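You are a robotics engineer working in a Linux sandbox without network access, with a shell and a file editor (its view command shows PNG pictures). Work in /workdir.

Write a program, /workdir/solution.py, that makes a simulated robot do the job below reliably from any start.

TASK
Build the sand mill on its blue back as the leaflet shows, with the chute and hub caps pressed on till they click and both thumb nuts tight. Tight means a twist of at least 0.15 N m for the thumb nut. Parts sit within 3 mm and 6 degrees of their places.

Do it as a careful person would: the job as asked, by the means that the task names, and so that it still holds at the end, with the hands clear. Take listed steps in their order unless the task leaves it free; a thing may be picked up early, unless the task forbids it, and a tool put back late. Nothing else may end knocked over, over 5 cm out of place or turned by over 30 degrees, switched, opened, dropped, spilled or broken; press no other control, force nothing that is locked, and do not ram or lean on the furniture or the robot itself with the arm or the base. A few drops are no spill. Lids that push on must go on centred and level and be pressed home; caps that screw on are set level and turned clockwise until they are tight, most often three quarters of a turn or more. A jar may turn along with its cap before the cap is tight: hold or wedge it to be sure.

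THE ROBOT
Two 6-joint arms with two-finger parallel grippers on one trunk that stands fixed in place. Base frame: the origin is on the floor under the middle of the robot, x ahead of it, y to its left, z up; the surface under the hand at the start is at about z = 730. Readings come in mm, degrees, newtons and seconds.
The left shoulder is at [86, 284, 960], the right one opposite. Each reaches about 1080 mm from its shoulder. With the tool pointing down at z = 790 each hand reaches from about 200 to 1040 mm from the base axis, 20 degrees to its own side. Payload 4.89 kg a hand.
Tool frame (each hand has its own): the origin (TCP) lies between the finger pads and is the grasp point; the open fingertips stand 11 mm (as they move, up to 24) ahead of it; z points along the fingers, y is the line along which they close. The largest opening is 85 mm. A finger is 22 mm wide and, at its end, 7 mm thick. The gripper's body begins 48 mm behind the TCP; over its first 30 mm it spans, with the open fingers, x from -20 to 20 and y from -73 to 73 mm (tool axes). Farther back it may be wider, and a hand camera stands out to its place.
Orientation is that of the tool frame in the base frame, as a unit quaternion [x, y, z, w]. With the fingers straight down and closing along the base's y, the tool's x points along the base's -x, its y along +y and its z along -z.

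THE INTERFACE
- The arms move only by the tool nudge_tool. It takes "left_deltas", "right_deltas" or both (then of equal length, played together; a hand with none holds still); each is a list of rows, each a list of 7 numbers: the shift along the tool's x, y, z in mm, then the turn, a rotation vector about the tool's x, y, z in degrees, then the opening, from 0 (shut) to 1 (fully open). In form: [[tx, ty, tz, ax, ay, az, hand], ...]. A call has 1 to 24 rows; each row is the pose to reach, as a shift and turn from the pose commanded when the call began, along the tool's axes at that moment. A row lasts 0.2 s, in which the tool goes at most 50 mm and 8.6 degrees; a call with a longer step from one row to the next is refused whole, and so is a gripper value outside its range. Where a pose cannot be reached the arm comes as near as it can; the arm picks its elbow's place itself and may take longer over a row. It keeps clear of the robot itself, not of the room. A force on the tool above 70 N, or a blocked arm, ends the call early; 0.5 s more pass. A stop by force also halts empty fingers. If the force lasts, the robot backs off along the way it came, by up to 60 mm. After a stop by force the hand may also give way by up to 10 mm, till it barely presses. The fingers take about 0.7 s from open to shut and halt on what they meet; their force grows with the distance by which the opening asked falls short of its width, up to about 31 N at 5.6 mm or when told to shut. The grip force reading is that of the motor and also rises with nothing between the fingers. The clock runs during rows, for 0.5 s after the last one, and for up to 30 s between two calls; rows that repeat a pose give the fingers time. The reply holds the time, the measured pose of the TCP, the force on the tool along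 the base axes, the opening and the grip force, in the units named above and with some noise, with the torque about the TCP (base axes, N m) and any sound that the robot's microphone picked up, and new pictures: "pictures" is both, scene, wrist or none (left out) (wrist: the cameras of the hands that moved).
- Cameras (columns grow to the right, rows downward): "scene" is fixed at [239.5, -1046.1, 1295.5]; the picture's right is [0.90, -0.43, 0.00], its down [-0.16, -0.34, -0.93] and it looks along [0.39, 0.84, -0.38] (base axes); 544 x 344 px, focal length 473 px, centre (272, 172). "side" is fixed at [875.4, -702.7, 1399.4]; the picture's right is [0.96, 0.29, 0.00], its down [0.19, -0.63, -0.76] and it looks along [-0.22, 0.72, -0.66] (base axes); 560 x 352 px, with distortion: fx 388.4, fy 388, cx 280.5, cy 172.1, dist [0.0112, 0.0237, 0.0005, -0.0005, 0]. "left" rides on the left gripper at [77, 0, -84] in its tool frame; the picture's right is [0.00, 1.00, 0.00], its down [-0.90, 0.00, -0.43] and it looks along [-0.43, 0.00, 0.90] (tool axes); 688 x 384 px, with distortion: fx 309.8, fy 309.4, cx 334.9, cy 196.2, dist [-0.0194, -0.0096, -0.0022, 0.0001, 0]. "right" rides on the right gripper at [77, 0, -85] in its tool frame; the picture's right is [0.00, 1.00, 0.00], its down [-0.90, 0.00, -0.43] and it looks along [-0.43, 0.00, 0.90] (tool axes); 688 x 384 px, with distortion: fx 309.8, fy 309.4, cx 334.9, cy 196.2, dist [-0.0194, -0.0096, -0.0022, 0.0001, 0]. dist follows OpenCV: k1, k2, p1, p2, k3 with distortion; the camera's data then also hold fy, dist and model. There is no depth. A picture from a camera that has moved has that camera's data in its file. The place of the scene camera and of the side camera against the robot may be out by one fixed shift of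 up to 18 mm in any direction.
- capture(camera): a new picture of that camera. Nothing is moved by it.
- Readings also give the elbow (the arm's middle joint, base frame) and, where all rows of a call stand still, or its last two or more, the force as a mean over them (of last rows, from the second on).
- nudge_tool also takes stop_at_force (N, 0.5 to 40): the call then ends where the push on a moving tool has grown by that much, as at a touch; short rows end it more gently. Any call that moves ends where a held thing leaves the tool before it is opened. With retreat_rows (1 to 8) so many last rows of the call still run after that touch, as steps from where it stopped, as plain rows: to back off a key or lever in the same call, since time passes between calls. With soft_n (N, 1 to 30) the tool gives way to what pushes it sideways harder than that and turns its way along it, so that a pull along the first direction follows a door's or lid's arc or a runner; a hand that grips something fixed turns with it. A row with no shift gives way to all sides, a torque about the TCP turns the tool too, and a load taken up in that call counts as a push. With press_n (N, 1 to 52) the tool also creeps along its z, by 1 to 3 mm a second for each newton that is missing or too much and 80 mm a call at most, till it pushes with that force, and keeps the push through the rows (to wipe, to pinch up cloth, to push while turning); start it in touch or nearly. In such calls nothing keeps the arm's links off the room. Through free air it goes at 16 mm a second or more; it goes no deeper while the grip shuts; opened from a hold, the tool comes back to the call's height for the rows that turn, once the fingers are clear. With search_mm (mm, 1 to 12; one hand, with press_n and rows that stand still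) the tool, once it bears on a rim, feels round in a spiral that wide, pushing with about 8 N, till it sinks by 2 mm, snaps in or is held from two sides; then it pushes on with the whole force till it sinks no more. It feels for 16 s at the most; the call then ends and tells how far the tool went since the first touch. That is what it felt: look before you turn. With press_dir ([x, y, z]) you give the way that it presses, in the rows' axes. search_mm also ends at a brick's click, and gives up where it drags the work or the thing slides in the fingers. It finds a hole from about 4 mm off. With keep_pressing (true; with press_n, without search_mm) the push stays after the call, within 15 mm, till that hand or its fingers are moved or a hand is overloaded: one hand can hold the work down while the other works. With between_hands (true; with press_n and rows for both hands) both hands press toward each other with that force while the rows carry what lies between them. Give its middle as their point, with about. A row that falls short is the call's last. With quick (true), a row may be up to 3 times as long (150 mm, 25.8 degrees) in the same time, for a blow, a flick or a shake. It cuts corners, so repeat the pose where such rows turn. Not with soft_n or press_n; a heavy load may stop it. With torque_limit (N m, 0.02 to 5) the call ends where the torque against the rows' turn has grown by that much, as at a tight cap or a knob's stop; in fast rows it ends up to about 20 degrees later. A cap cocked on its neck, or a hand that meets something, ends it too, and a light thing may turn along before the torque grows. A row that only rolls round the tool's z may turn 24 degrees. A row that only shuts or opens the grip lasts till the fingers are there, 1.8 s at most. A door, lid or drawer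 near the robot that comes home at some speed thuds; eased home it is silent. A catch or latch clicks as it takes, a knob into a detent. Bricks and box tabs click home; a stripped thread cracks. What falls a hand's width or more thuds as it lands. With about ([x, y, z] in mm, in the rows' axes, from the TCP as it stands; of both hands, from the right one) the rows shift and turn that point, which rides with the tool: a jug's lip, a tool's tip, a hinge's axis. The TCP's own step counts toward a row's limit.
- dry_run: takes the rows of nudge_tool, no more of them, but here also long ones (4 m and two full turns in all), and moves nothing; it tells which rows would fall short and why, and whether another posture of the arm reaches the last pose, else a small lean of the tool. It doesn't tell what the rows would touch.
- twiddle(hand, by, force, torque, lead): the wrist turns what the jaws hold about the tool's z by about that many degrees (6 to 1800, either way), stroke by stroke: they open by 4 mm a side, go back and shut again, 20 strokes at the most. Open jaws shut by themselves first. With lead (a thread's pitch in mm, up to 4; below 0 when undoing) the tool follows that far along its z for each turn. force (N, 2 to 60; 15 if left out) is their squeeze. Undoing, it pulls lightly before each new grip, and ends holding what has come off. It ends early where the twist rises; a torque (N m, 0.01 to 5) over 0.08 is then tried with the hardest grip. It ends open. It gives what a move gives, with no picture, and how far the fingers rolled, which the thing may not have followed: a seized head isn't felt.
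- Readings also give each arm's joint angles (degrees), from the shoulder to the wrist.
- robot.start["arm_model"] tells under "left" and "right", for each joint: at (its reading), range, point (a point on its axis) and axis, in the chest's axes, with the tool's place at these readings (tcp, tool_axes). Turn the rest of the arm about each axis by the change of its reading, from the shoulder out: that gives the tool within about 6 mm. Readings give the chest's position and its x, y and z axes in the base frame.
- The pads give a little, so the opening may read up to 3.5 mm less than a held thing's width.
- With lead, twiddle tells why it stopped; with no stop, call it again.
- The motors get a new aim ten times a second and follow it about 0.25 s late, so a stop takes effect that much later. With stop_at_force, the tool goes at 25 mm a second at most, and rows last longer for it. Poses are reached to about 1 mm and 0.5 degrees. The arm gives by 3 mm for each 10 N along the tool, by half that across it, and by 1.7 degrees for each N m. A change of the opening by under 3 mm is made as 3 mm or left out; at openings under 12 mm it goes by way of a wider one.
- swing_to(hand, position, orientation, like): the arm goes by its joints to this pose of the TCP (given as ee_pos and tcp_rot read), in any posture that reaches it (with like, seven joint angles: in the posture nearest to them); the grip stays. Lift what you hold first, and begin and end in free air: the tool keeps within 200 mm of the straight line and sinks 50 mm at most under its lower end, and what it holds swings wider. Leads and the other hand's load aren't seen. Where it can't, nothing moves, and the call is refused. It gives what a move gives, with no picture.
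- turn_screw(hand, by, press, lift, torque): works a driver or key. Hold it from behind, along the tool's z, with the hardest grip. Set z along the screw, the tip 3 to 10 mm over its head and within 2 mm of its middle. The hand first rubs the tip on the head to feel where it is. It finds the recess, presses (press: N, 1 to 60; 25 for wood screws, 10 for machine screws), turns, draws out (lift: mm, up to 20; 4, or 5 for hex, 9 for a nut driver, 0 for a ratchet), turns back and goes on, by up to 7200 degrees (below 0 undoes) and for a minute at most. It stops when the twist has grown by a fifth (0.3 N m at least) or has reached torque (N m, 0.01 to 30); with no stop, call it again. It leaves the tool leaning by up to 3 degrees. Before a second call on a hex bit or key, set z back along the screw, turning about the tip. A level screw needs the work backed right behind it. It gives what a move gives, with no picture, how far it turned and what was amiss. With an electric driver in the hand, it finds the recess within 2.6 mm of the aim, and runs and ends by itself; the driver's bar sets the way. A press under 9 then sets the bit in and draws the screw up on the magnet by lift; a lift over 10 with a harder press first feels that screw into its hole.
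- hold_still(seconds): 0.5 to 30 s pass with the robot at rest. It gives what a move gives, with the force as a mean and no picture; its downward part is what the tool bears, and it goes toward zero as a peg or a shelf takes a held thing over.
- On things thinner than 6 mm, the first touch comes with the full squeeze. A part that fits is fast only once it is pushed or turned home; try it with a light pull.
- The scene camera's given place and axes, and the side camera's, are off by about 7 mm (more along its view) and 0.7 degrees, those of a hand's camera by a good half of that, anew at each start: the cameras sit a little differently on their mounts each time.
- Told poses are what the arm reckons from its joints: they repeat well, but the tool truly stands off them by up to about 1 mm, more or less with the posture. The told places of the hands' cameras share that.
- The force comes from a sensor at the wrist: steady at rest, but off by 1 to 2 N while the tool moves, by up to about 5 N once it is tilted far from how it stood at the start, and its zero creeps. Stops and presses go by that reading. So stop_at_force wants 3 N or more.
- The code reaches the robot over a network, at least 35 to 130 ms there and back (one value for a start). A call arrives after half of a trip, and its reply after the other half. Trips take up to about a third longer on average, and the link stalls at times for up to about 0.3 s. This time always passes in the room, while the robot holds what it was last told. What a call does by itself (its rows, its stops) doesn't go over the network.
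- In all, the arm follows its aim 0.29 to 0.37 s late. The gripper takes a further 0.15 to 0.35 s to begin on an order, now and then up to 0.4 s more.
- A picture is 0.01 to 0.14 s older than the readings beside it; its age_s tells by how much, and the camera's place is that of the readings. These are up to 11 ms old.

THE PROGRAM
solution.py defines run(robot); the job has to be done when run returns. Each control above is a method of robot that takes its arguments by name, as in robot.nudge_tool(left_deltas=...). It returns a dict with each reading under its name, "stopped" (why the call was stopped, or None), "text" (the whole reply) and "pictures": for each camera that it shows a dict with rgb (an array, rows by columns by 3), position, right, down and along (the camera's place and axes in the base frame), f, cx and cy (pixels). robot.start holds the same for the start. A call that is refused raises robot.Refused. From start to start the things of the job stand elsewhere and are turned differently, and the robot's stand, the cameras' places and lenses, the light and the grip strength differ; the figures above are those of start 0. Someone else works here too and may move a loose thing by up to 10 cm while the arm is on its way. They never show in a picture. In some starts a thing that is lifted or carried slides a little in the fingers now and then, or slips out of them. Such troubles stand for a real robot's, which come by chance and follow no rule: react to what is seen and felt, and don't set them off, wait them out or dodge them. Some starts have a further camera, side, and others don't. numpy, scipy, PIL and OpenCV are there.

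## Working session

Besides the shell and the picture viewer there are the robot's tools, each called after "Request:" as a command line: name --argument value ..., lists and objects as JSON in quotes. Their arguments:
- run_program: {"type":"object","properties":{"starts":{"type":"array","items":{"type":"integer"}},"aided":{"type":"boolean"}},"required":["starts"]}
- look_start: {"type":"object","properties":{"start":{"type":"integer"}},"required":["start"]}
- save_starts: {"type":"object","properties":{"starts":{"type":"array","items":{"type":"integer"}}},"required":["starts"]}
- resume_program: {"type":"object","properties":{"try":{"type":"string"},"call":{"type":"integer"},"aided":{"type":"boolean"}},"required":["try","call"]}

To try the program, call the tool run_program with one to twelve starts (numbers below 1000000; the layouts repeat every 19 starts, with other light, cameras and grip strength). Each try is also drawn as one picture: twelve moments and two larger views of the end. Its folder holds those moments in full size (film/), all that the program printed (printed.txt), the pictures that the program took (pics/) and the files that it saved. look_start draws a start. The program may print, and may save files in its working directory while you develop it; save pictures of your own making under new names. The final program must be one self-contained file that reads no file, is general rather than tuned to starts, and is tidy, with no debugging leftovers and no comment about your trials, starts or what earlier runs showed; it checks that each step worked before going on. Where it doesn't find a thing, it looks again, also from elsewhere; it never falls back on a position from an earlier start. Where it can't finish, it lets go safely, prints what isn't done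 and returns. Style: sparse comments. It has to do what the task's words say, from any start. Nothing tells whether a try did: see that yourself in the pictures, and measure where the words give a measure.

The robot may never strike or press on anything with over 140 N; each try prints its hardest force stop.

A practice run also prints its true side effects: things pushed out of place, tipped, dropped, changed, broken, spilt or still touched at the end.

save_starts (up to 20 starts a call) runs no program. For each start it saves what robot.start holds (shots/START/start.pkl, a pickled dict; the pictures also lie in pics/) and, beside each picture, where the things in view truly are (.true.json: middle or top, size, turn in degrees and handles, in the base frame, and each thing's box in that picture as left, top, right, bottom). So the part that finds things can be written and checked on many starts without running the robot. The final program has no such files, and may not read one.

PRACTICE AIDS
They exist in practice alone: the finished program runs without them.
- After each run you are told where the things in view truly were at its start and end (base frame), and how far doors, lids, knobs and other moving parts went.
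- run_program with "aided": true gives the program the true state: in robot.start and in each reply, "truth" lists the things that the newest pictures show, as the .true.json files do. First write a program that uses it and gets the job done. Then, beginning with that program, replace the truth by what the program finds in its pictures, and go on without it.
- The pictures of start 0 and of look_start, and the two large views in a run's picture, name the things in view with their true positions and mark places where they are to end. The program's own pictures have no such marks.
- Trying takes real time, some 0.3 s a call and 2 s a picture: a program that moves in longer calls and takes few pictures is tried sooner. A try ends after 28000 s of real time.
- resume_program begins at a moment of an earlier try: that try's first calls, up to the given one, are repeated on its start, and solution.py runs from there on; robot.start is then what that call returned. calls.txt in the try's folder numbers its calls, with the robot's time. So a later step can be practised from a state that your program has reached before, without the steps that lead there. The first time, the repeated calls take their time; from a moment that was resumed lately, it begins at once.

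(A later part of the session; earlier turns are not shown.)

```bash
cd /workdir; wc -l src/*; cat src/80_job.py
```

```text
   230 src/10_geom.py
   204 src/20_parts.py
   183 src/30_fit.py
   482 src/35_find.py
   234 src/50_arm.py
   269 src/60_bench.py
   233 src/70_plan.py
   779 src/80_job.py
  2614 total


# The job.

TIGHT, FIRM = .15, .27  # N m: the least twist for a nut, and the one aimed for
ROLL = 165  # how far the wrist turns to either side
THREAD = 6  # how high over its seat a nut meets the thread
NUT_GRIP = 59.5  # the fingertips' height while they turn a nut, just over the bar's ribs
# Offsets with which to try a seat; the camera tells least along its view.
TRIES = ((0, 0), (0, 0), (1.1, 0), (-1.1, 0), (0, 1), (0, -1), (2.2, 0), (-2.2, 0),
         *itertools.product((1.4, -1.4), (1.1, -1.1)))
# Rounds of views to search from: ahead of a tray's middle, outward of it, and the distance.
SEARCH = (((-40, 30, 320), (0, -170, 380)), ((-90, 50, 240), (60, 50, 250)),
          ((140, 40, 380), (-60, -160, 250), (40, -160, 280)))


class Trouble(Exception):
    """A step went wrong."""


class Missing(Trouble):
    """A search all round came to nothing."""


class Job:
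    def __init__(self, robot):
        self.link = Link(robot)
        self.arms = [Arm(self.link, hand) for hand in HANDS]
        self.bench = self.busy = self.current = None
        self.todo, self.done, self.doubts, self.troubled = list(STEPS), [], [], False

    @property
    def back(self):
        return self.bench.back

    # Getting about.

    def engage(self, arm):
        """Gives the arm the table to itself."""
        if self.busy is not arm:
            for other in self.arms:
                if other is not arm:
                    self.travel(other, other.station)
            self.busy = arm
        if not arm.calibrated:
            self.calibrate(arm)

    def travel(self, arm, goal):
        """Goes up and across to the goal, or to the lowest safe height over it."""
        load = arm.load
        start, end = overhead(arm.aim, load), overhead(goal, load)
        if start[2, 3] > arm.aim[2, 3] + 2:
            self.expect(arm, arm.move(start, 25))
        way = [overhead(pose, load) for pose in arm.line(arm.aim, end)]
        if self.bench and goal is not arm.station:
            passing, anyway = (self.bench.leaflet_gap(np.vstack([carry(pose, load) for pose in poses]))
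                               for poses in (way, [start, end]))
            if passing < min(20, anyway - 3):
                self.travel(arm, arm.station)
                way = [overhead(pose, load) for pose in arm.line(arm.aim, end)]
        self.expect(arm, arm.follow(way))
        if norm(arm.pose[:3, 3] - end[:3, 3]) > 10:
            raise Trouble(f'the {arm.hand} arm fell short')

    def expect(self, arm, stopped=None):
        """Raises Trouble if the hand has lost what it held, or if it was stopped."""
        if arm.held and arm.opening < arm.held.hold.least:
            part = self.release(arm)
            self.bench.lose(part)
            for socket in self.bench.loose('socket') * (part.kind == 'axle'):
                if norm(socket.pose[:2, 3] - part.pose[:2, 3]) < 10:
                    self.bench.forget(socket)
                    self.bench.things.append(Thing('stand', None, socket.pose))
            raise Trouble(f'the {part.kind} slipped out of the hand')
        if stopped:
            raise Trouble(f'the {arm.hand} arm was stopped: {stopped}')

    @staticmethod
    def release(arm):
        part, arm.held = arm.held, None
        part.pose, part.hand = arm.pose @ part.pose, None
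        return part

    def lower(self, arm, goal, stride=5.):
        """A gentle move that has to meet nothing."""
        self.expect(arm, arm.move(goal, stride, rest=2, stop_at_force=5))

    def bear_down(self, arm, tool, force, **options):
        """Presses with the shut fingertips at that pose; returns whether that could be done."""
        if not arm.is_free([overhead(tool, arm.load), tool]):
            return False
        arm.preset(0)
        self.travel(arm, tool)
        self.lower(arm, shift(z=8) @ tool)
        arm.move(shift(z=-6) @ tool, 2, stop_at_force=4)
        arm.press(force, **options)
        return True

    # Looking.

    def view(self, arm, target, distance, heading=0, lean=0):
        pose = arm.viewpoint(target, distance, heading, lean)
        if pose is None or self.bench and not self.bench.admits(arm, pose):
            return []
        if not arm.held:
            arm.preset(85)
        self.travel(arm, pose)
        return [arm.look()]

    def find_back(self):
        def looks():
            shots = self.link.robot.start['pictures']
            yield [arm.look() for arm in self.arms] + [Picture(shots[name]) for name in shots if name not in HANDS]
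            for angle in (0, 25, -25, 50):
                target = carry(turn(z=angle), [750, 0, TABLE])
                arm = self.nearest(target)
                yield self.view(arm, target, 450)
                self.travel(arm, arm.station)
        for pictures in looks():
            found = [f for p in pictures for f in seek([p], 'back', 'blue', lambda point: [TABLE], [])]
            score, back = max(found, key=lambda f: f[0], default=(0, None))
            if score > .85:
                self.bench = Bench(back)
                for arm, aside in zip(self.arms, (290, -290)):
                    facing = arm.facing(carry(self.bench.origin, [0, aside, 0]))
                    arm.station = flat(*arm.chain.base[:2], TABLE + 250, facing) @ shift(x=400) @ DOWN
                return
        raise Trouble('the blue back was not found')

    def nearest(self, point):
        return min(self.arms, key=lambda arm: arm.distance(point))

    def fit_back(self, pictures):
        return support(self.bench.fit_mill(pictures, {self.back: level(self.back)}, WIDE)['mill'], 60)

    def follow_back(self, arm, pictures):
        """Brings the back's pose up to date, and looks for it farther round if it has been moved."""
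        back, last = self.back, self.back.pose
        if pictures and self.fit_back(pictures) > .65:
            return
        poses = [shift(x, y) @ last @ turn(z=yaw) for x in range(-120, 121, 30) for y in range(-120, 121, 30)
                 for yaw in (range(-45, 46, 15) if self.bench.built('axle') or arm.calibrated else (0, 180))]
        for distance, heading in ((280, 0), (380, 0), (320, 60), (320, -60)):
            pictures, back.pose = self.view(arm, last[:3, 3], distance, heading), last
            if not pictures:
                continue
            if arm.calibrated and self.fit_back(pictures) > .7:
                return
            if (best_pose(pictures, back, [last] + poses, self.bench.scenery) > .7
                    and (self.fit_back(pictures) > .55 or not arm.calibrated)):
                return
        back.pose = last
        raise Trouble('the blue back is not to be seen')

    def calibrate(self, arm):
        """Finds how the camera sits on the hand, from several views of the back."""
        for least in (.75, .65, .55):
            before = self.back.pose
            self.follow_back(arm, [])
            target, poses = carry(self.back.pose, [0, 0, PLATE]), [before, self.back.pose, self.back.pose @ turn(z=180)]
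            pictures = [arm.look()] + [picture for heading, lean in ((80, 0), (0, 20), (-80, 0))
                                       for picture in self.view(arm, target, 190, heading, lean)]
            if len(pictures) > 2 and self.bench.fit_mount(pictures, poses) > least:
                arm.mount, arm.calibrated = pictures[0].mount, True
                self.bench.views += pictures
                return
        raise Trouble(f'the {arm.hand} camera could not be calibrated')

    def survey(self, places):
        """Takes stock from views of places (ahead, aside, distance) round where the back lay at first."""
        pictures = []
        for ahead, aside, distance in places:
            target = carry(self.bench.origin, [ahead, aside, 0])
            arm = self.nearest(carry(self.bench.origin, [0, np.sign(aside) * 290, 0]))
            self.engage(arm)
            pictures += self.view(arm, target, distance)
        self.bench.views += pictures
        self.bench.take_stock(pictures)

    def look_for(self, kind, colour, spot):
        """Looks round the spot for a part that may lie any way up."""
        bench, arm = self.bench, self.nearest(spot)
        ahead, aside, _ = carry(inv(bench.origin), spot)
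        aside = np.clip(aside, bench.tray_place(-1)[1] - 50, bench.tray_place(1)[1] + 50)
        middle = carry(bench.origin, [min(ahead, 120), aside, 0])
        self.engage(arm)
        pictures = self.view(arm, middle, 330) + self.view(arm, middle, 330, np.copysign(100, aside))
        bench.take_stock(pictures)
        if not pictures or (kind, colour) not in bench.missing():
            return
        for point in hints(pictures, kind, colour, spot, bench.scenery)[:5]:
            arm = self.nearest(point)
            self.engage(arm)
            close = [picture for heading, lean in ((0, 10), (110, 0), (-110, 0))
                     for picture in self.view(arm, point, 190, heading, lean)]
            if len(close) > 1:
                score, part = locate(close, kind, colour, point, bench.scenery)
                if score > .9:
                    bench.judge(part)
                    bench.things.append(part)
                    return

    def find_lost(self):
        while self.bench.lost:
            part = self.bench.lost[0]
            if (part.kind, part.colour) in self.bench.missing():
                self.look_for(part.kind, part.colour, part.centre)
            self.bench.lost.remove(part)

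    def search(self, wanted):
        """Looks for what was lost, and then all round until what is wanted has turned up."""
        bench = self.bench
        self.find_lost()
        sides = (1, -1) if self.busy is self.arms[0] else (-1, 1)
        for places, side in itertools.product(SEARCH, sides):
            if wanted():
                return
< truncated lines 268-507 >
...e']) @ part.goal @ inv(part.grip)
        self.travel(arm, tool)
        if arm.move(shift(z=-8) @ tool, 3, stop_at_force=4):
            self.expect(arm)
            arm.press(3)
            part.pose = part.grip = part.grip @ shift(z=tool[2, 3] - arm.pose[2, 3])
            arm.ease()
        self.expect(arm, arm.rise(12))

    def insert(self, arm, doubtful):
        """Lowers the held part onto its seat. `doubtful` says that it may have slid in the fingers."""
        part = arm.held

        def target():
            return self.target(part.kind, part.goal)

        def over(height):
            turned = turn(z=yaw_of(inv(target()) @ tool @ part.pose) * (part.kind in PERIOD))
            return shift(z=height) @ target() @ turned @ inv(part.pose)

        def standoff():
            return (arm.pose @ part.pose)[2, 3] - target()[2, 3]

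        def seated():
            self.expect(arm)
            if self.line_up(arm):
                error = inv(target()) @ arm.pose @ part.pose
                return norm(error[:2, 3]) < 2.5 and standoff() < STANDOFF.get(part.kind, 3) and tilt_of(error) < 6

        tool, entry, found = target() @ inv(part.pose), ENTRY[part.kind], False
        for attempt, (ahead, aside) in enumerate(TRIES):
            if not found or part.kind == 'axle' and attempt % 3 == 2:
                self.travel(arm, over(entry + 5))
                picture = arm.look()
                self.fit_held(arm, picture, attempt > 0)
                self.follow_back(arm, [picture])
                if part.kind == 'cap':
                    self.bench.fit_bar(picture)
                self.travel(arm, over(entry + 5))
            if part.kind == 'axle' and attempt == (0 if doubtful else 3):
                self.gauge(arm)
            self.lower(arm, over(entry + 5))
            found = self.line_up(arm)
            if found and norm(arm.pose[:3, 3] - over(entry + 5)[:3, 3]) > 1:
                self.lower(arm, over(entry + 5))
                found = self.line_up(arm)
            if not found:
                continue
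            offset = shift(*carry(turn(z=yaw_of(arm.aim @ DOWN)), [ahead, aside, 0]))
            self.expect(arm, arm.move(offset @ over(entry + 3), rest=2))
            idle = arm.force[2]
            heights = np.r_[np.arange(entry + 1, max(entry - 14, -3), -2), np.arange(entry - 16, -3, -4), -3]
            if arm.follow([offset @ over(height) for height in heights], stop_at_force=5) and part.kind == 'nut':
                arm.touch_down()
            if seated():
                return
            self.expect(arm, arm.move(shift(z=entry + 5 - standoff()) @ arm.aim, 5, rest=2))
            if arm.force[2] < idle - 2 and part.kind in STANDOFF:  # it has caught, and the mill hangs on it
                return arm.touch_down()
        raise Trouble(f'the {part.kind} did not go onto its seat')

    def straighten(self, axle):
        """Pinches a standing axle from two sides, for a knock may have left it leaning in its bore."""
        choice = self.choose([axle], [axle.pose @ turn(z=yaw) for yaw in (90, -90)])
        if not choice:
            return
        arm, _, (tool, grip, hold, goal) = choice
        self.engage(arm)
        for pinch in inv(self.back.pose) @ [tool, goal @ grip]:
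            self.travel(arm, self.back.pose @ pinch)
            self.follow_back(arm, [arm.look()])
            arm.preset(hold.opening)
            self.travel(arm, self.back.pose @ pinch)
            self.lower(arm, self.back.pose @ pinch)
            arm.grip(0)
            arm.grip(hold.opening)

    def click_in(self, arm, forces):
        """Presses ever harder until a click is heard."""
        before = self.link.clicks
        for force in forces:
            if self.link.clicks <= before:
                arm.press(force, rest=5)

    def push_home(self, part):
        """Presses on top of a seated part with the shut fingers."""
        poses = [(cost + awkwardness(arm, tool) + (arm is not self.busy), arm, tool)
                 for arm in self.arms for cost, tool in bearing_on(self.bench, arm, part, (0, 15, 30, 45))]
        for _, arm, tool in sorted(poses, key=lambda pose: pose[0])[:12]:
            self.engage(arm)
            if self.bear_down(arm, tool, 4):
                self.click_in(arm, (20, 32))
                arm.ease()
                return self.expect(arm, arm.rise(20))
        raise Trouble(f'the {part.kind} cannot be pressed on')

    def secure(self):
        """While a click is owing, goes over the chute and the caps, the newest first. A cap may have come off."""
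        steps = [(step, part) for step, part in self.done if part.kind in CLICKING]
        for step, part in steps[::-1] * 2:
            if self.link.clicks >= len(steps):
                return
            if part.kind == 'cap' and not self.confirm(part):
                self.done.remove((step, part))
                return self.todo.insert(0, step)
            self.push_home(part)
        if self.link.clicks < len(steps):
            self.doubts.append(f'a click was not heard after pressing on the {steps[-1][1].kind}')
            self.link.clicks = len(steps)

    def confirm(self, part):
        """Whether a part that has left the hand is seen on its seat, from one side or another."""
        arm, seat = part.taker, inv(self.back.pose) @ self.target(part.kind, part.goal)
        self.bench.seat(part, shift(z=THREAD * (part.kind == 'nut')) @ seat)
        self.engage(arm)
        arm.preset(85)
        for heading in (None, 70, -70)[part.kind == 'axle':]:
            if heading:
                pictures = self.view(arm, part.centre, 150, heading)
            else:
                self.travel(arm, shift(z=25) @ arm.aim)
                pictures = [arm.look()]
            if not pictures:
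                continue
            self.follow_back(arm, pictures)
            seated = self.back.pose @ part.seat
            poses = spun(seated, part.kind, 8)[:8] if part.kind == 'wheel' else [part.pose]
            edges = best_fit(pictures, part, poses, freedom([1, 1, 1, 1, 1, 2]), self.bench.scenery)
            error = inv(seated) @ part.pose
            if edges > .6 and norm(error[:2, 3]) < 2.5 and error[2, 3] < 2.5:
                if part.kind in ('wheel', 'bar'):
                    part.seat = part.local
                return True
        part.local, part.base = self.back.pose @ part.seat, None
        self.bench.lose(part)
        return False

    def build_in(self, kind, colour, seat):
        """Returns the part. One from an earlier attempt may still be in the hand, or have dropped onto the seat."""
        part = self.current
        landed = part and not part.hand and norm((part.pose - self.target(kind, seat))[:2, 3]) < 10
        if not (landed and self.confirm(part)):
            held = bool(part and part.hand)
            if not held:
                self.current = None
                if kind == 'wheel' and self.troubled:
                    self.straighten(min(self.bench.built('axle'), key=lambda axle: norm((axle.seat - seat)[:2, 3])))
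                part = self.current = self.fetch(kind, colour, seat)
            self.insert(part.taker, held or part.tumbled)
            if kind in CLICKING:
                self.click_in(part.taker, (14, 22))
            self.let_go(part.taker)
            if not self.confirm(part):
                raise Trouble(f'the {kind} is not on its seat')
        self.current = None
        return part

    # The thumb nuts.

    def over_nut(self, arm, nut, wrist):
        """The upright pose for turning the nut, with the wrist at that angle."""
        tool = flat(*nut.pose[:2, 3], TABLE + NUT_GRIP + fingertip(26), arm.facing(nut.centre)) @ DOWN
        q = arm.chain.solve(tool)
        return None if q is None else tool @ turn(z=wrist - arm.sense * q[-1])

    def turners(self, nut):
        """The arms that can turn the nut, the one at work first."""
        able = [arm for arm in self.arms if arm.distance(nut.centre) < 905]
        if not able:
            raise Trouble('the nut is out of reach')
        return sorted(able, key=lambda arm: arm is not self.busy)

    def find_nut(self, arm, nut, wrist):
        """Brings the open hand over the nut and measures how high on its post that is."""
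        self.engage(arm)
        arm.preset(HOLDS['nut'].opening)
        self.travel(arm, self.over_nut(arm, nut, wrist))
        self.follow_back(arm, [arm.look()])
        self.travel(arm, self.over_nut(arm, nut, wrist))
        self.lower(arm, shift(z=18) @ self.over_nut(arm, nut, wrist))
        picture, post = arm.look(), nut.seat[:2, 3]
        self.bench.fit_mill([picture], {self.back: level(self.back, 1)})
        poses = [self.back.pose @ shift(*post, BAR_TOP + height) for height in range(0, 11, 2)]
        if best_fit([picture], nut, poses, freedom(PLAY['nut']), self.bench.scenery) > .5:
            nut.seat = shift(*post, nut.local[2, 3])
        nut.local = nut.seat

    def grip_nut(self, arm, nut, wrist):
        self.lower(arm, self.over_nut(arm, nut, wrist), 4)
        arm.grip(0)
        if not arm.holds(HOLDS['nut']):
            arm.grip(HOLDS['nut'].opening)
            raise Trouble('the nut was not gripped')

    def run_down(self, nut):
        """Spins the nut down its post, stroke by stroke, until it meets the bar."""
        arm = self.turners(nut)[0]
        self.find_nut(arm, nut, -ROLL)
        for _ in range(14):
            self.grip_nut(arm, nut, -ROLL)
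            snug = arm.press(8, 2 * ROLL, 23.5 if nut.seat[2, 3] > BAR_TOP + 2.3 else 8, rest=1, torque_limit=.09)
            nut.seat = shift(z=-PITCH * (arm.wrist + ROLL) / 360) @ nut.seat
            if snug and nut.seat[2, 3] > BAR_TOP + 3:
                arm.press(4, -ROLL - arm.wrist, 12, rest=1)
            arm.ease()
            arm.grip(HOLDS['nut'].opening)
            if snug:
                self.find_nut(arm, nut, arm.wrist)
                if nut.seat[2, 3] < BAR_TOP + 1.8:
                    self.bench.seat(self.bench.built('bar')[0], shift(z=SLEEVE_TOP))
                    return
                self.lower(arm, self.over_nut(arm, nut, arm.wrist), 4)
            self.expect(arm, arm.roll(-ROLL - arm.wrist))
        raise Trouble('the nut did not run down')

    def plan_hold(self, nut):
        """An arm and its wrist's angle for tightening the nut, the other arm, and its poses for holding the mill."""
        other = next(t for t in self.bench.built('nut') if t is not nut)
        for arm in sorted(self.turners(nut), key=lambda arm: arm.distance(nut.centre) - arm.distance(other.centre)):
            helper = self.arms[arm is self.arms[0]]
            wrist = min(range(-ROLL, ROLL - 90, 15), key=lambda wrist: self.over_nut(
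                arm, nut, wrist + 30)[:3, 0] @ (other.centre - nut.centre))
            busy = np.vstack([arm.bulk(self.over_nut(arm, nut, wrist + more)) for more in (0, 45, 90)])
            holds = plan_rest(self.bench, helper, other, busy)
            if holds:
                return arm, wrist, helper, [inv(self.back.pose) @ tool for tool in holds]
        return self.turners(nut)[0], -ROLL, None, []

    def nip_up(self, arm, force, zero):
        """Turns on in small steps for as long as the twist grows; returns the greatest twist."""
        twists, last = [0], min(arm.wrist + 90, ROLL)
        while arm.wrist < last and twists[-1] < FIRM and (len(twists) < 5 or twists[-1] > twists[-5] + .02):
            arm.press(force, np.clip((FIRM - twists[-1]) / .012, 6, 15), 4, rest=2)
            twists.append(arm.twist - zero)
        arm.ease()
        return max(twists)

    def tighten(self, nut):
        twists = []
        for attempt in range(3):
            arm, wrist, helper, holds = self.plan_hold(nut)
            self.find_nut(arm, nut, wrist + 5 * attempt)
            idle = arm.twist
            self.grip_nut(arm, nut, wrist + 5 * attempt)
            idle = (idle + arm.twist) / 2
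            held = any(self.bear_down(helper, self.back.pose @ tool, 10, keep_pressing=True) for tool in holds[:12])
            twists.append(self.nip_up(arm, 5 if held else 15, idle))
            arm.grip(HOLDS['nut'].opening)
            if held:
                helper.ease()
                self.travel(helper, helper.station)
            self.expect(arm, arm.rise(25))
            if twists[-1] > TIGHT + (.06 if held else .03):
                return
        if max(twists) < TIGHT:
            raise Trouble('the nut did not get tight')
        self.doubts.append(f'a nut took a twist of only {max(twists):.2f} N m')

    # The whole.

    def recover(self, put_back):
        """Takes the hands up, after putting back what is held if that is asked for."""
        self.busy = None
        for arm in self.arms:
            arm.ease()
            if not arm.held and not arm.order:
                arm.grip(arm.opening + 12)
            self.travel(arm, arm.aim)
        for arm in self.arms:
            if arm.held:
                self.engage(arm)
                if put_back or arm.held is not self.current:
                    self.set_down(arm, arm.held.home)

    def persist(self, step, *arguments):
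        for attempt in itertools.count(1):
            try:
                return step(*arguments)
            except (Trouble, self.link.robot.Refused) as trouble:
                if attempt >= (3 if isinstance(trouble, Missing) else 8):
                    raise
                print(f'Trying again: {trouble}.')
            self.troubled |= step == self.build_in
            for _ in range(2):
                with contextlib.suppress(Trouble):
                    self.recover(attempt % 2 == 0 and arguments[:1] != ('axle',))
                    break

    def prepare(self):
        self.persist(self.find_back)
        self.persist(self.survey, [(-45, -290, 330), (0, -120, 380), (0, 120, 380), (-25, 290, 330)])
        self.persist(self.search, lambda: not self.bench.missing())
        self.persist(self.place_back)

    def build(self):
        while self.todo:
            part = self.persist(self.build_in, *self.todo[0])
            if part.kind == 'nut':
                nuts = self.bench.built('nut')
                self.persist(self.run_down, part)
                for nut in nuts * (len(nuts) == len(POSTS)):
                    self.persist(self.tighten, nut)
            self.done.append((self.todo.pop(0), part))
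            self.persist(self.secure)

    def withdraw(self):
        self.recover(True)
        for arm in self.arms:
            arm.preset(85)
            self.travel(arm, arm.station)


def run(robot):
    job = Job(robot)
    try:
        job.prepare()
        job.build()
    except (Trouble, robot.Refused) as trouble:
        print(f'Gave up: {trouble}. Not done: ' + ', '.join(step[0] for step in job.todo) + '.')
    with contextlib.suppress(Trouble, robot.Refused):
        job.withdraw()
    for doubt in job.doubts:
        print(f'Not sure: {doubt}.')
```

```bash
cd /workdir; cat src/60_bench.py; cat src/50_arm.py
```

```text
# What is known of the table and the things on it.

class Bench:
    """`origin` is where the back lay at first; its x points away from the robot.

    `lost` holds the parts to be looked for, `tried` the places of the fingertips in grips that came to nothing."""

    def __init__(self, back):
        self.back, self.things, self.lost, self.views, self.tried = back, [back], [], [], []
        self.origin = flat(*back.pose[:3, 3], bearing(back.centre))

    def loose(self, kind, colour=None):
        return [t for t in self.things
                if t.kind == kind and colour in (None, t.colour) and not t.base and not t.hand]

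    def supply(self, kind, colour):
        return self.loose(kind, colour) + self.loose('stand') * (kind == 'axle')

    def built(self, kind):
        return [t for t in self.things if t.kind == kind and t.base]

    @property
    def movable(self):
        return [t for t in self.things if t.kind in HOLDS and t is not self.back and not t.base and not t.hand]

    @property
    def scenery(self):
        return [t for t in self.things if t.kind not in ('tray', 'rails')]

    def floor(self, point):
        for thing in [self.back] + self.loose('tray'):
            if thing.shape.solids[0].gap(at_height(carry(inv(thing.pose), [point])[:, :2], 2))[0] < 0:
                return TABLE + (PLATE if thing is self.back else TRAY_FLOOR)
        return TABLE

    def floors(self, kind, point):
        """The heights at which a part may lie there; the cross bar has rails on its tray."""
        floor = self.floor(point)
        return [floor + RAILS] * (kind == 'bar' and floor == TABLE + TRAY_FLOOR) + [floor]

    def seat(self, part, seat):
        part.base, part.local, part.seat = self.back, seat, seat
        self.things += [part] * (part not in self.things)
        self.lost = [t for t in self.lost if t is not part]

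    def fit_mill(self, pictures, free, steps=NEAR):
        """Fits the back together with the parts on it; returns the traces."""
        for part in self.things:
            if part.base:
                part.local = part.seat
                if part.kind in PLAY and part not in free:
                    free = {**free, part: freedom(PLAY[part.kind], shift(POSTS[0][0] * (part.kind == 'bar')))}
        traces = refine(pictures, free, self.scenery, steps)
        traces['mill'] = [t for body in free for t in traces[body] if not body.hand]
        return traces

    def fit_bar(self, picture):
        """Finds where within its play the nuts have clamped the bar."""
        bar, = self.built('bar')
        poses = around(self.back.pose @ shift(z=SLEEVE_TOP), .8)
        best_fit([picture], bar, poses, freedom(PLAY['bar'], shift(POSTS[0][0])), self.scenery)
        bar.seat = bar.local

    def fit_mount(self, pictures, poses):
        """Fits the back and the camera's place on the hand to several views; returns the worst view's support."""
        tools, told = [p.tool for p in pictures], pictures[0].mount

        def fit(mount, pose):
            self.back.pose = pose
            for picture, tool in zip(pictures, tools):
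                picture.tool, picture.mount = tool, mount
            traces = refine(pictures, {self.back: level(self.back, 5)}, self.scenery, ((16, 8), (12, 6)) + WIDE,
                            mount=freedom([4, 4, 10, .5, .5, .5]))[self.back]
            return [support([trace]) for trace in traces], pictures[0].mount, self.back.pose
        results = [fit(told @ shift(z=depth), pose) for depth in (0, 11, -11) for pose in poses]
        return min(fit(*max(results, key=lambda r: sum(r[0]))[1:])[0], default=0)

    def skins(self, skip=None):
        return np.vstack([carry(t.pose, t.shape.skin) for t in self.things if t is not skip and not t.hand])

    def room(self, tool, opening, skins):
        """How far the hand at that pose stays from the things and, counted threefold, from the floor."""
        hand = whole_hand(opening)
        points = carry(inv(tool), skins)
        points = points[((points > hand.low - 10) & (points < hand.high + 10)).all(1)]
        corners = carry(tool, hand.corners)
        lowest = corners[corners[:, 2].argmin()]
        return min(hand.gap(points).min(initial=10), 3 * (lowest[2] - self.floor(lowest)))

    def tray_place(self, side):
        """Where the tray on that side lies, ahead and aside."""
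        places = [carry(inv(self.origin), tray.centre)[:2] for tray in self.loose('tray')]
        return next((place for place in places if place[1] * side > 0), (0, 290 * side))

    def within(self, points, outward):
        """Whether the points lie no farther than that to the outside of the trays' middles."""
        aside = carry(inv(self.origin), points)[..., 1]
        return self.tray_place(-1)[1] - outward < aside.min() and aside.max() < self.tray_place(1)[1] + outward

    def leaflet_gap(self, points):
        behind = box(0, 200, -210, 210, 0, 297)
        return min([behind.gap(carry(inv(t.pose), points)).min() for t in self.loose('leaflet')] + [np.inf])

    def admits(self, arm, tool):
        """Whether the arm's wrist stays over the place of work, and clear of the table and what is on it."""
        balls = arm.bulk(tool)
        balls = balls[(balls[:, 3] > 0) & (abs(norm(balls[:, :3] - tool[:3, 3]) - 265) < 65), :3]
        ahead, _, height = carry(inv(self.origin), balls).T
        if (not self.within(balls, 325 - LINK) or ahead.max() + LINK > 300 or height.min() < LINK + 15
                or self.leaflet_gap(balls) < LINK + 10):
            return False
        return all(t.shape.gap(carry(inv(t.pose), balls)).min() > LINK + 5 for t in self.things if not t.hand
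                   and height.min() < LINK + 70 and norm(balls - t.centre).min() < LINK + t.shape.size + 5)

    def missing(self):
        """The kinds and colours of parts that are neither built in nor known to lie somewhere."""
        known = [('axle' if t.kind == 'stand' else t.kind, t.colour) for t in self.things]
        wanted = [step[:2] for step in STEPS]
        return [part for part in dict.fromkeys(wanted) if known.count(part) < wanted.count(part)]

    def forget(self, thing):
        self.things = [t for t in self.things if t is not thing]

    def unpack(self, stand):
        """Tells a stand apart into its socket and its axle, and returns the axle."""
        self.forget(stand)
        self.things += [Thing('socket', None, stand.pose), Thing('axle', None, stand.pose)]
        return self.things[-1]

    def lose(self, thing):
        """Forgets a thing; a part is noted, to be looked for where it was last."""
        self.forget(thing)
        if thing.kind != 'tray':
            self.lost.append(Thing('axle', None, thing.pose) if thing.kind == 'stand' else thing)

    def judge(self, part):
        """Works out how a part that was found again rests, and sets it flat on its floor if it nearly is."""
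        kind, floors = part.kind, self.floors(part.kind, part.centre)
        if kind in FLIPS and part.pose[2, 2] < 0:
            part.pose = part.pose @ FLIPS[kind]
        if PERIOD.get(kind) == 15:
            part.pose = part.pose @ turn(z=bearing(part.pose[2]))
        floor = min(floors, key=lambda floor: abs(floor - part.pose[2, 3]))
        part.tumbled = bool(tilt_of(part.pose) > 3.5 or abs(part.pose[2, 3] - floor) > 3)
        part.perched = part.tumbled and kind != 'bar'
        if not part.tumbled:
            part.pose = resting(part.shape, np.eye(4), [*part.centre[:2], floor], yaw_of(part.pose))
        elif kind == 'axle':
            ends, gap = carry(part.pose, [(0, 0, 0), part.shape.high * UP]), part.centre[2] - floor - 3
            part.perched = abs(gap) > 3.5 or tilt_of(part.pose) < 83.5 or max(map(self.floor, ends)) > floor
            lying = resting(part.shape, turn(y=90), [*part.centre[:2], floor], bearing(part.pose[:2, 2]))
            part.pose = shift(z=-min(gap, 0)) @ part.pose if part.perched else lying

    def add(self, found, least, most):
        for score, thing in found:
            same = [t for t in self.things if (t.kind, t.colour) == (thing.kind, thing.colour)]
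            taken = any(norm(t.centre - thing.centre) < .75 * max(t.shape.size, thing.shape.size)
                        for t in self.things if t.colour == thing.colour and not t.hand)
            if score > least and len(same) < most and not taken:
                self.things.append(thing)

    def in_view(self, picture, thing):
        eye, points = picture.camera[:3, 3], carry(thing.pose, thing.shape.skin[::5])
        clear = picture.inside(picture.pixels(points))
        if clear.mean() < .7 or norm(thing.centre - eye) > 400 + thing.shape.size:
            return False
        for other in self.scenery:
            if other is not thing and not other.hand and thing.kind != 'tray':
                clear &= ~other.shape.hides(carry(inv(other.pose), points), carry(inv(other.pose), eye), 0)
        _, shown, whole, _, _ = overlap(picture, thing)
        return clear.mean() > .7 and shown > .5 * whole > 60

    def check(self, pictures):
        """Follows loose things that have shifted a little, and forgets those that are gone."""
        for thing in list(self.things):
            if not thing.colour or thing.base or thing.hand or thing.kind in ('back', 'leaflet'):
                continue
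            showing, before = [p for p in pictures if self.in_view(p, thing)], thing.pose
            if not showing or likeness(showing, thing) > (.8 if thing.kind == 'tray' else .55):
                continue
            if best_pose(showing, thing, [before], self.scenery) < SURE:
                edges = best_fit(showing, thing, [before], level(thing), self.scenery)
                thing.pose = before
                if likeness(showing, thing) < (.6 if thing.kind == 'tray' else .2) and edges < .65:
                    self.lose(thing)
            if thing.kind == 'tray' and (thing not in self.things or norm(before - thing.pose)[:2].max() > 6):
                for fitting in self.loose('stand') + self.loose('socket') + self.loose('rails'):
                    if norm(fitting.pose[:2, 3] - before[:2, 3]) < thing.shape.size:
                        self.forget(fitting)

    def shows(self, picture, part):
        """Fits a loose part to a close picture; returns whether it is there."""
        if part.kind == 'stand':
            best_fit([picture], part, around(part.pose, 3.5, 7.5), level(part, 1.5), self.scenery)
            trace = Trace(picture, part, self.scenery + picture.own, 2)
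            upper = trace.points[:, 2] > SOCKET_TOP + 1
            socket, axle = (trace.hits()[among].sum() / max(among.sum(), 12) for among in (~upper, upper))
            if socket > .6 and axle < .3:
                self.things.append(Thing('socket', None, part.pose))
            return socket + axle > 1.1 and axle >= .3
        if part.kind == 'axle':
            return best_fit([picture], part, [part.pose], level(part, .6), self.scenery) > .4
        free = level(part, 3, *((1, 2) if part.kind == 'bar' else (0, 0)))
        edges = best_fit([picture], part, [part.pose], free, self.scenery, WIDE[1:])
        if edges < .8:
            edges = best_fit([picture], part, around(part.pose, 1.5), free, self.scenery, NEAR[1:])
        return edges > .75 or edges > .45 and merit(part, likeness([picture], part), edges) > SURE - .1

    def trace_rim(self, picture, part):
        """Brings the pose of a tray up to date where its rim runs close by the part."""
        for tray in self.loose('tray'):
            if norm(carry(tray.pose, tray.shape.skin) - part.centre).min() < part.shape.size + 25:
                rim = Body(RIM, tray.pose)
                if best_fit([picture], rim, around(tray.pose, 2.5), level(rim), self.scenery) > .7:
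                    tray.pose = rim.pose

    def take_stock(self, pictures):
        if not pictures:
            return
        self.check(pictures)
        middle = self.origin[:3, 3]
        if not self.loose('leaflet') and pictures[0] in self.views:
            leaflet = Thing('leaflet', 'grey')
            poses = [self.origin @ flat(far, aside, 0, yaw) @ turn(y=27) for far in range(90, 300, 18)
                     for aside in range(-150, 151, 50) for yaw in range(-32, 33, 8)]
            self.add([(best_pose(self.views, leaflet, poses, [self.back]), leaflet)], .9, 1)
        if len(self.loose('tray')) < 2:
            self.add(seek_pale(pictures, 'tray', 'grey', lambda point: [TABLE], self.scenery, middle), 1, 2)
        for kind, colour in self.missing():
            count = [step[:2] for step in STEPS].count((kind, colour))
            known = pictures, kind, colour, functools.partial(self.floors, kind), self.scenery
            if colour and not any((t.kind, t.colour) == (kind, colour) for t in self.lost):
                self.add(seek_pale(*known, middle) if kind == 'bar' else seek(*known), SURE, count)
            for tray in self.loose('tray') * (kind == 'axle'):
                stands = count - sum(t.kind == kind for t in self.things)
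                self.add(seek_stands(pictures, tray, self.scenery), .125, stands)
        for bar in self.loose('bar'):
            if not (self.loose('rails') or bar.tumbled) and bar.pose[2, 3] > TABLE + TRAY_FLOOR + RAILS / 2:
                self.things.append(Thing('rails', None, flat(*bar.pose[:2, 3], TABLE + TRAY_FLOOR, yaw_of(bar.pose))))

    def open_ground(self, cell=5):
        """A function that tells how far points on the table are from its edge, and from the nearest tray."""
        corner = self.back.pose[:2, 3] - 450
        xy = corner + cell * np.stack(np.meshgrid(*[np.arange(900 // cell)] * 2, indexing='ij'), -1)
        points = at_height(xy.reshape(-1, 2), TABLE)
        wood, other = np.zeros((2, *xy.shape[:2]))
        for picture in self.views:
            seen = carry(inv(picture.camera), points).reshape(*xy.shape[:2], 3)
            uv = picture.project(seen)
            valid = picture.inside(uv) & (seen[..., 2] > 50)
            shown, open_view = (picture.sample(m.astype(np.float32), uv) * valid for m in colours(picture, 'wood'))
            wood, other = wood + shown, other + open_view - shown
        table, taken = (wood > .5) & (wood > 2 * other), np.zeros(wood.shape, bool)
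        for thing in self.things:
            if not thing.hand and not thing.base and thing.kind != 'leaflet':
                low, high = thing.shape.low, thing.shape.high
                local = carry(inv(thing.pose), at_height(points[:, :2], thing.centre[2]))
                gap = (abs(local - (low + high) / 2) - (high - low) / 2).max(1).reshape(wood.shape)
                table |= gap < 12
                taken |= (gap < cell / 2) & (thing.kind == 'tray')
        table = cv2.morphologyEx(table.astype(np.uint8), cv2.MORPH_CLOSE, np.ones((5, 5)))
        fields = np.stack([cell * cv2.distanceTransform(m.astype(np.uint8), cv2.DIST_L2, 5) for m in (table, ~taken)])

        def gaps(points):
            index = np.clip(np.round((points[..., :2] - corner) / cell).astype(int), 0, len(table) - 1)
            return fields[:, index[..., 0], index[..., 1]]
        return gaps

# Moving.

OVERHEAD = TABLE + 85
LINK = 60  # the radius of the arm's links
GIVE = .52  # mm that the arm yields for each newton


class Chain:
    """An arm's kinematics, from the model that the robot gives."""

    def __init__(self, model, chest):
        self.real = [i for i, axis in enumerate(model['axis']) if any(axis)]
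        self.zero = np.array(model['at'])[self.real]
        self.range = np.array(model['range'])[self.real]
        self.points = carry(chest, np.array(model['point'])[self.real])
        self.axes = unit(np.array(model['axis'])[self.real] @ chest[:3, :3].T)
        self.tool = chest @ frame(model['tcp'], Rotation.from_matrix(np.array(model['tool_axes']).T).as_matrix())
        self.base = self.points[0]

    def forward(self, q):
        """The tool's pose, and each joint's place and axis."""
        turns = Rotation.from_rotvec(self.axes * (q - self.zero)[:, None], degrees=True).as_matrix()
        T, points, axes = np.eye(4), [], []
        for R, point, axis in zip(turns, self.points, self.axes):
            points.append(T[:3, :3] @ point + T[:3, 3])
            axes.append(T[:3, :3] @ axis)
            T = T @ frame(point - R @ point, R)
        return T @ self.tool, np.array(points), np.array(axes)

    def solve(self, goal, seed=None):
        """Joint angles for a pose in the arm's usual posture, or None."""
        q = (self.zero if seed is None else seed).copy()
        for _ in range(40):
            T, points, axes = self.forward(q)
            sense = np.sign(axes[-1] @ T[:3, 2])
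            E = T[:3, :3].T @ goal[:3, :3]
            roll = np.degrees(np.arctan2(E[1, 0] - E[0, 1], E[0, 0] + E[1, 1]))
            if abs(roll) > 20:
                q[-1] += sense * roll
                continue
            error = np.r_[goal[:3, 3] - T[:3, 3], 300 * T[:3, :3] @ Rotation.from_matrix(E).as_rotvec()]
            if norm(error) < .5:
                q[-1] = wrap(q[-1])
                return q if ((q > self.range[:, 0] + 3) & (q < self.range[:, 1] - 3)).all() else None
            J = np.r_[np.cross(axes, T[:3, 3] - points).T, 300 * axes.T]
            step = np.degrees(np.linalg.solve(J.T @ J + 30 * np.eye(len(q)), J.T @ error))
            if abs(step).max() < .02:
                break
            q += step / max(1, abs(step).max() / 25)
            q[2] = max(q[2], 3)
        return None


class Arm:
    def __init__(self, link, hand):
        self.link, self.hand = link, hand
        start = link.reply
        chest = frame(start['chest position'], np.array(start['chest axes']).T)
        self.chain = Chain(start['arm_model'][hand], chest)
        self.order = 1.
        self.mount = inv(self.pose) @ Picture(start['pictures'][hand]).told
        self.sense = np.sign(self.chain.axes[-1] @ self.chain.tool[:3, 2])
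        self.aim, self.evidence, self.sunk = self.pose, 1, 0.
        self.held, self.calibrated, self.station = None, False, self.pose

    def reading(self, name):
        return self.link.reply[f'{self.hand}_{name}']

    @property
    def pose(self):
        return frame(self.reading('ee_pos'), Rotation.from_quat(self.reading('tcp_rot')).as_matrix())

    @property
    def opening(self):
        return self.reading('gripper_width')

    @property
    def joints(self):
        return np.array(self.reading('joint angles'))[self.chain.real]

    @property
    def wrist(self):
        """The last joint's angle, counted round the tool's z."""
        return self.sense * self.joints[-1]

    @property
    def force(self):
        return np.array(self.link.reply.get(f'{self.hand}_mean force', self.reading('contact_force')))

    @property
    def twist(self):
        return self.reading('torque')[2]

    @property
    def load(self):
        """Corners of the hand and of what it holds, in the tool frame."""
        held = [carry(self.held.pose, self.held.shape.corners)] if self.held else []
        return np.vstack([HAND, *held])

    def holds(self, hold):
        return hold.least < self.opening < hold.width + 2

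    def play(self, poses, **options):
        steps = [inv(self.aim) @ pose for pose in poses]
        rows = [[*map(float, untwist(step)), float(self.order)] for step in steps]
        reply = self.link.call('nudge_tool', **{f'{self.hand}_deltas': rows}, **options)
        self.track(poses[-1], reply['stopped'])
        return reply['stopped']

    def track(self, goal, lost):
        """Keeps an estimate of the commanded pose, round which the measured one scatters."""
        way, error = norm(untwist(inv(self.aim) @ goal)), untwist(inv(goal) @ self.pose)
        if lost or norm(error[:3]) > 1.6 or norm(error[3:]) > .9:
            self.aim, self.evidence = self.pose, 1
        elif way > .5:
            self.evidence = 1 + 1 / (1 / self.evidence + (way / 150) ** 2)
            self.aim = goal @ twist(error / self.evidence)
        else:
            self.aim = goal

    def line(self, start, goal, stride=35.):
        """Poses along a straight way, with the wrist rolling in the sense that its joint allows."""
        q = self.chain.solve(goal, self.joints)
        roll = 0. if q is None else self.sense * (q[-1] - self.joints[-1])
        rest = untwist(inv(start) @ goal @ turn(z=-roll))
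        n = int(max(norm(rest[:3]) / stride, (norm(rest[3:]) + abs(roll)) / 8)) + 1
        return [start @ twist(rest * i / n) @ turn(z=roll * i / n) for i in range(1, n + 1)]

    def follow(self, poses, rest=1, **options):
        """Goes through the poses; returns why it was stopped, or None."""
        while len(poses) + rest > 24:
            batch, poses = poses[:18], poses[18:]
            stopped = self.play(batch, **options)
            if stopped:
                return stopped
        return self.play(poses + poses[-1:] * rest, **options)

    def move(self, goal, stride=35., **options):
        return self.follow(self.line(self.aim, goal, stride), **options)

    def rise(self, height, stride=10.):
        return self.move(shift(z=height) @ self.aim, stride)

    def roll(self, angle, step=23.5, **options):
        n = int(abs(angle) / step) + 1
        return self.follow([self.aim @ turn(z=angle * i / n) for i in range(1, n + 1)], **options)

    def press(self, force, angle=0., step=23.5, rest=4, **options):
        """Pushes straight down; the commanded pose then lies deeper than the tool, by the arm's give."""
        before, wrist = self.aim, self.wrist
        stopped = self.roll(angle, step, rest=rest, press_n=force, press_dir=list(-before[2, :3]), **options)
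        self.sunk = GIVE * max(self.force[2], 0)
        rolled = self.wrist - wrist if stopped else angle
        self.aim = shift(z=self.pose[2, 3] - self.sunk - before[2, 3]) @ before @ turn(z=rolled)
        return stopped

    def ease(self):
        if self.sunk:
            self.rise(self.sunk, 4)
        self.sunk = 0.

    def touch_down(self):
        for _ in range(3):
            self.press(3)
            if self.force[2] > 1.8:
                break
        self.ease()

    def preset(self, opening):
        """Sets the opening that the fingers take on during the next move."""
        self.order = float(np.clip(opening / 85, 0, 1))

    def grip(self, opening):
        self.preset(opening)
        self.play([self.aim] * 3)

    def look(self):
        picture = Picture(self.link.capture(self.hand), self.hand, self.pose, self.opening)
        picture.mount = self.mount
        picture.own = [Body(fingers(self.opening), np.eye(4), self.hand)]
        return picture

    def distance(self, point):
        return norm(point[..., :2] - self.chain.base[:2])

    def facing(self, point):
        return bearing(point[:2] - self.chain.base[:2])

    def reaches(self, pose, bend=16):
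        """Whether the arm gets there with its elbow still bent that far."""
        q = self.chain.solve(pose) if self.distance(pose[:3, 3]) < 1100 else None
        return q is not None and q[2] > bend

    def bulk(self, tool):
        """Balls (x, y, z, radius) that fill the arm and its hand at that pose."""
        _, joints, _ = self.chain.forward(self.chain.solve(tool))
        line = np.vstack([joints[2:5], carry(tool, [(0, 0, -242), (0, 0, -140)])])
        links = np.vstack([np.linspace(a, b, int(norm(b - a) / 30) + 2) for a, b in zip(line, line[1:])])
        hand = carry(tool, whole_hand(30).skin[::2])
        return np.r_[np.c_[links, np.full(len(links), LINK)], np.c_[hand, np.zeros(len(hand))]]

    def is_free(self, poses):
        """Whether the robot would go through the poses without falling short."""
        rows = [[*map(float, untwist(inv(self.aim) @ pose)), self.order] for pose in poses]
        return 'fall short' not in self.link.robot.dry_run(**{f'{self.hand}_deltas': rows})['text']

    def viewpoint(self, target, distance, heading=0, lean=0):
        """A pose with the target on the camera's axis; the hand leans out as far as it has to."""
        for more in range(0, 41, 8):
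            T = turn(z=self.facing(target)) @ turn(y=-lean - more) @ turn(z=heading) @ DOWN
            camera = T @ self.mount
            far = max(distance, (OVERHEAD + 30 - target[2] + camera[2, 3]) / -camera[2, 2])
            T[:3, 3] = target - carry(camera, [0, 0, far])
            if self.reaches(T, 25):
                return T
        return None


class Link:
    """The robot, its newest readings, and how many parts it has heard click home and not pop off again."""

    def __init__(self, robot):
        self.robot, self.reply, self.clicks = robot, robot.start, 0

    def call(self, name, **arguments):
        self.reply = getattr(self.robot, name)(**arguments)
        heard = str(self.reply.get('heard'))
        self.clicks = max(0, self.clicks + heard.count('snap') - heard.count('pop'))
        return self.reply

    def capture(self, camera):
        self.reply = {**self.reply, **self.robot.capture(camera=camera)}
        return self.reply['pictures'][camera]
```

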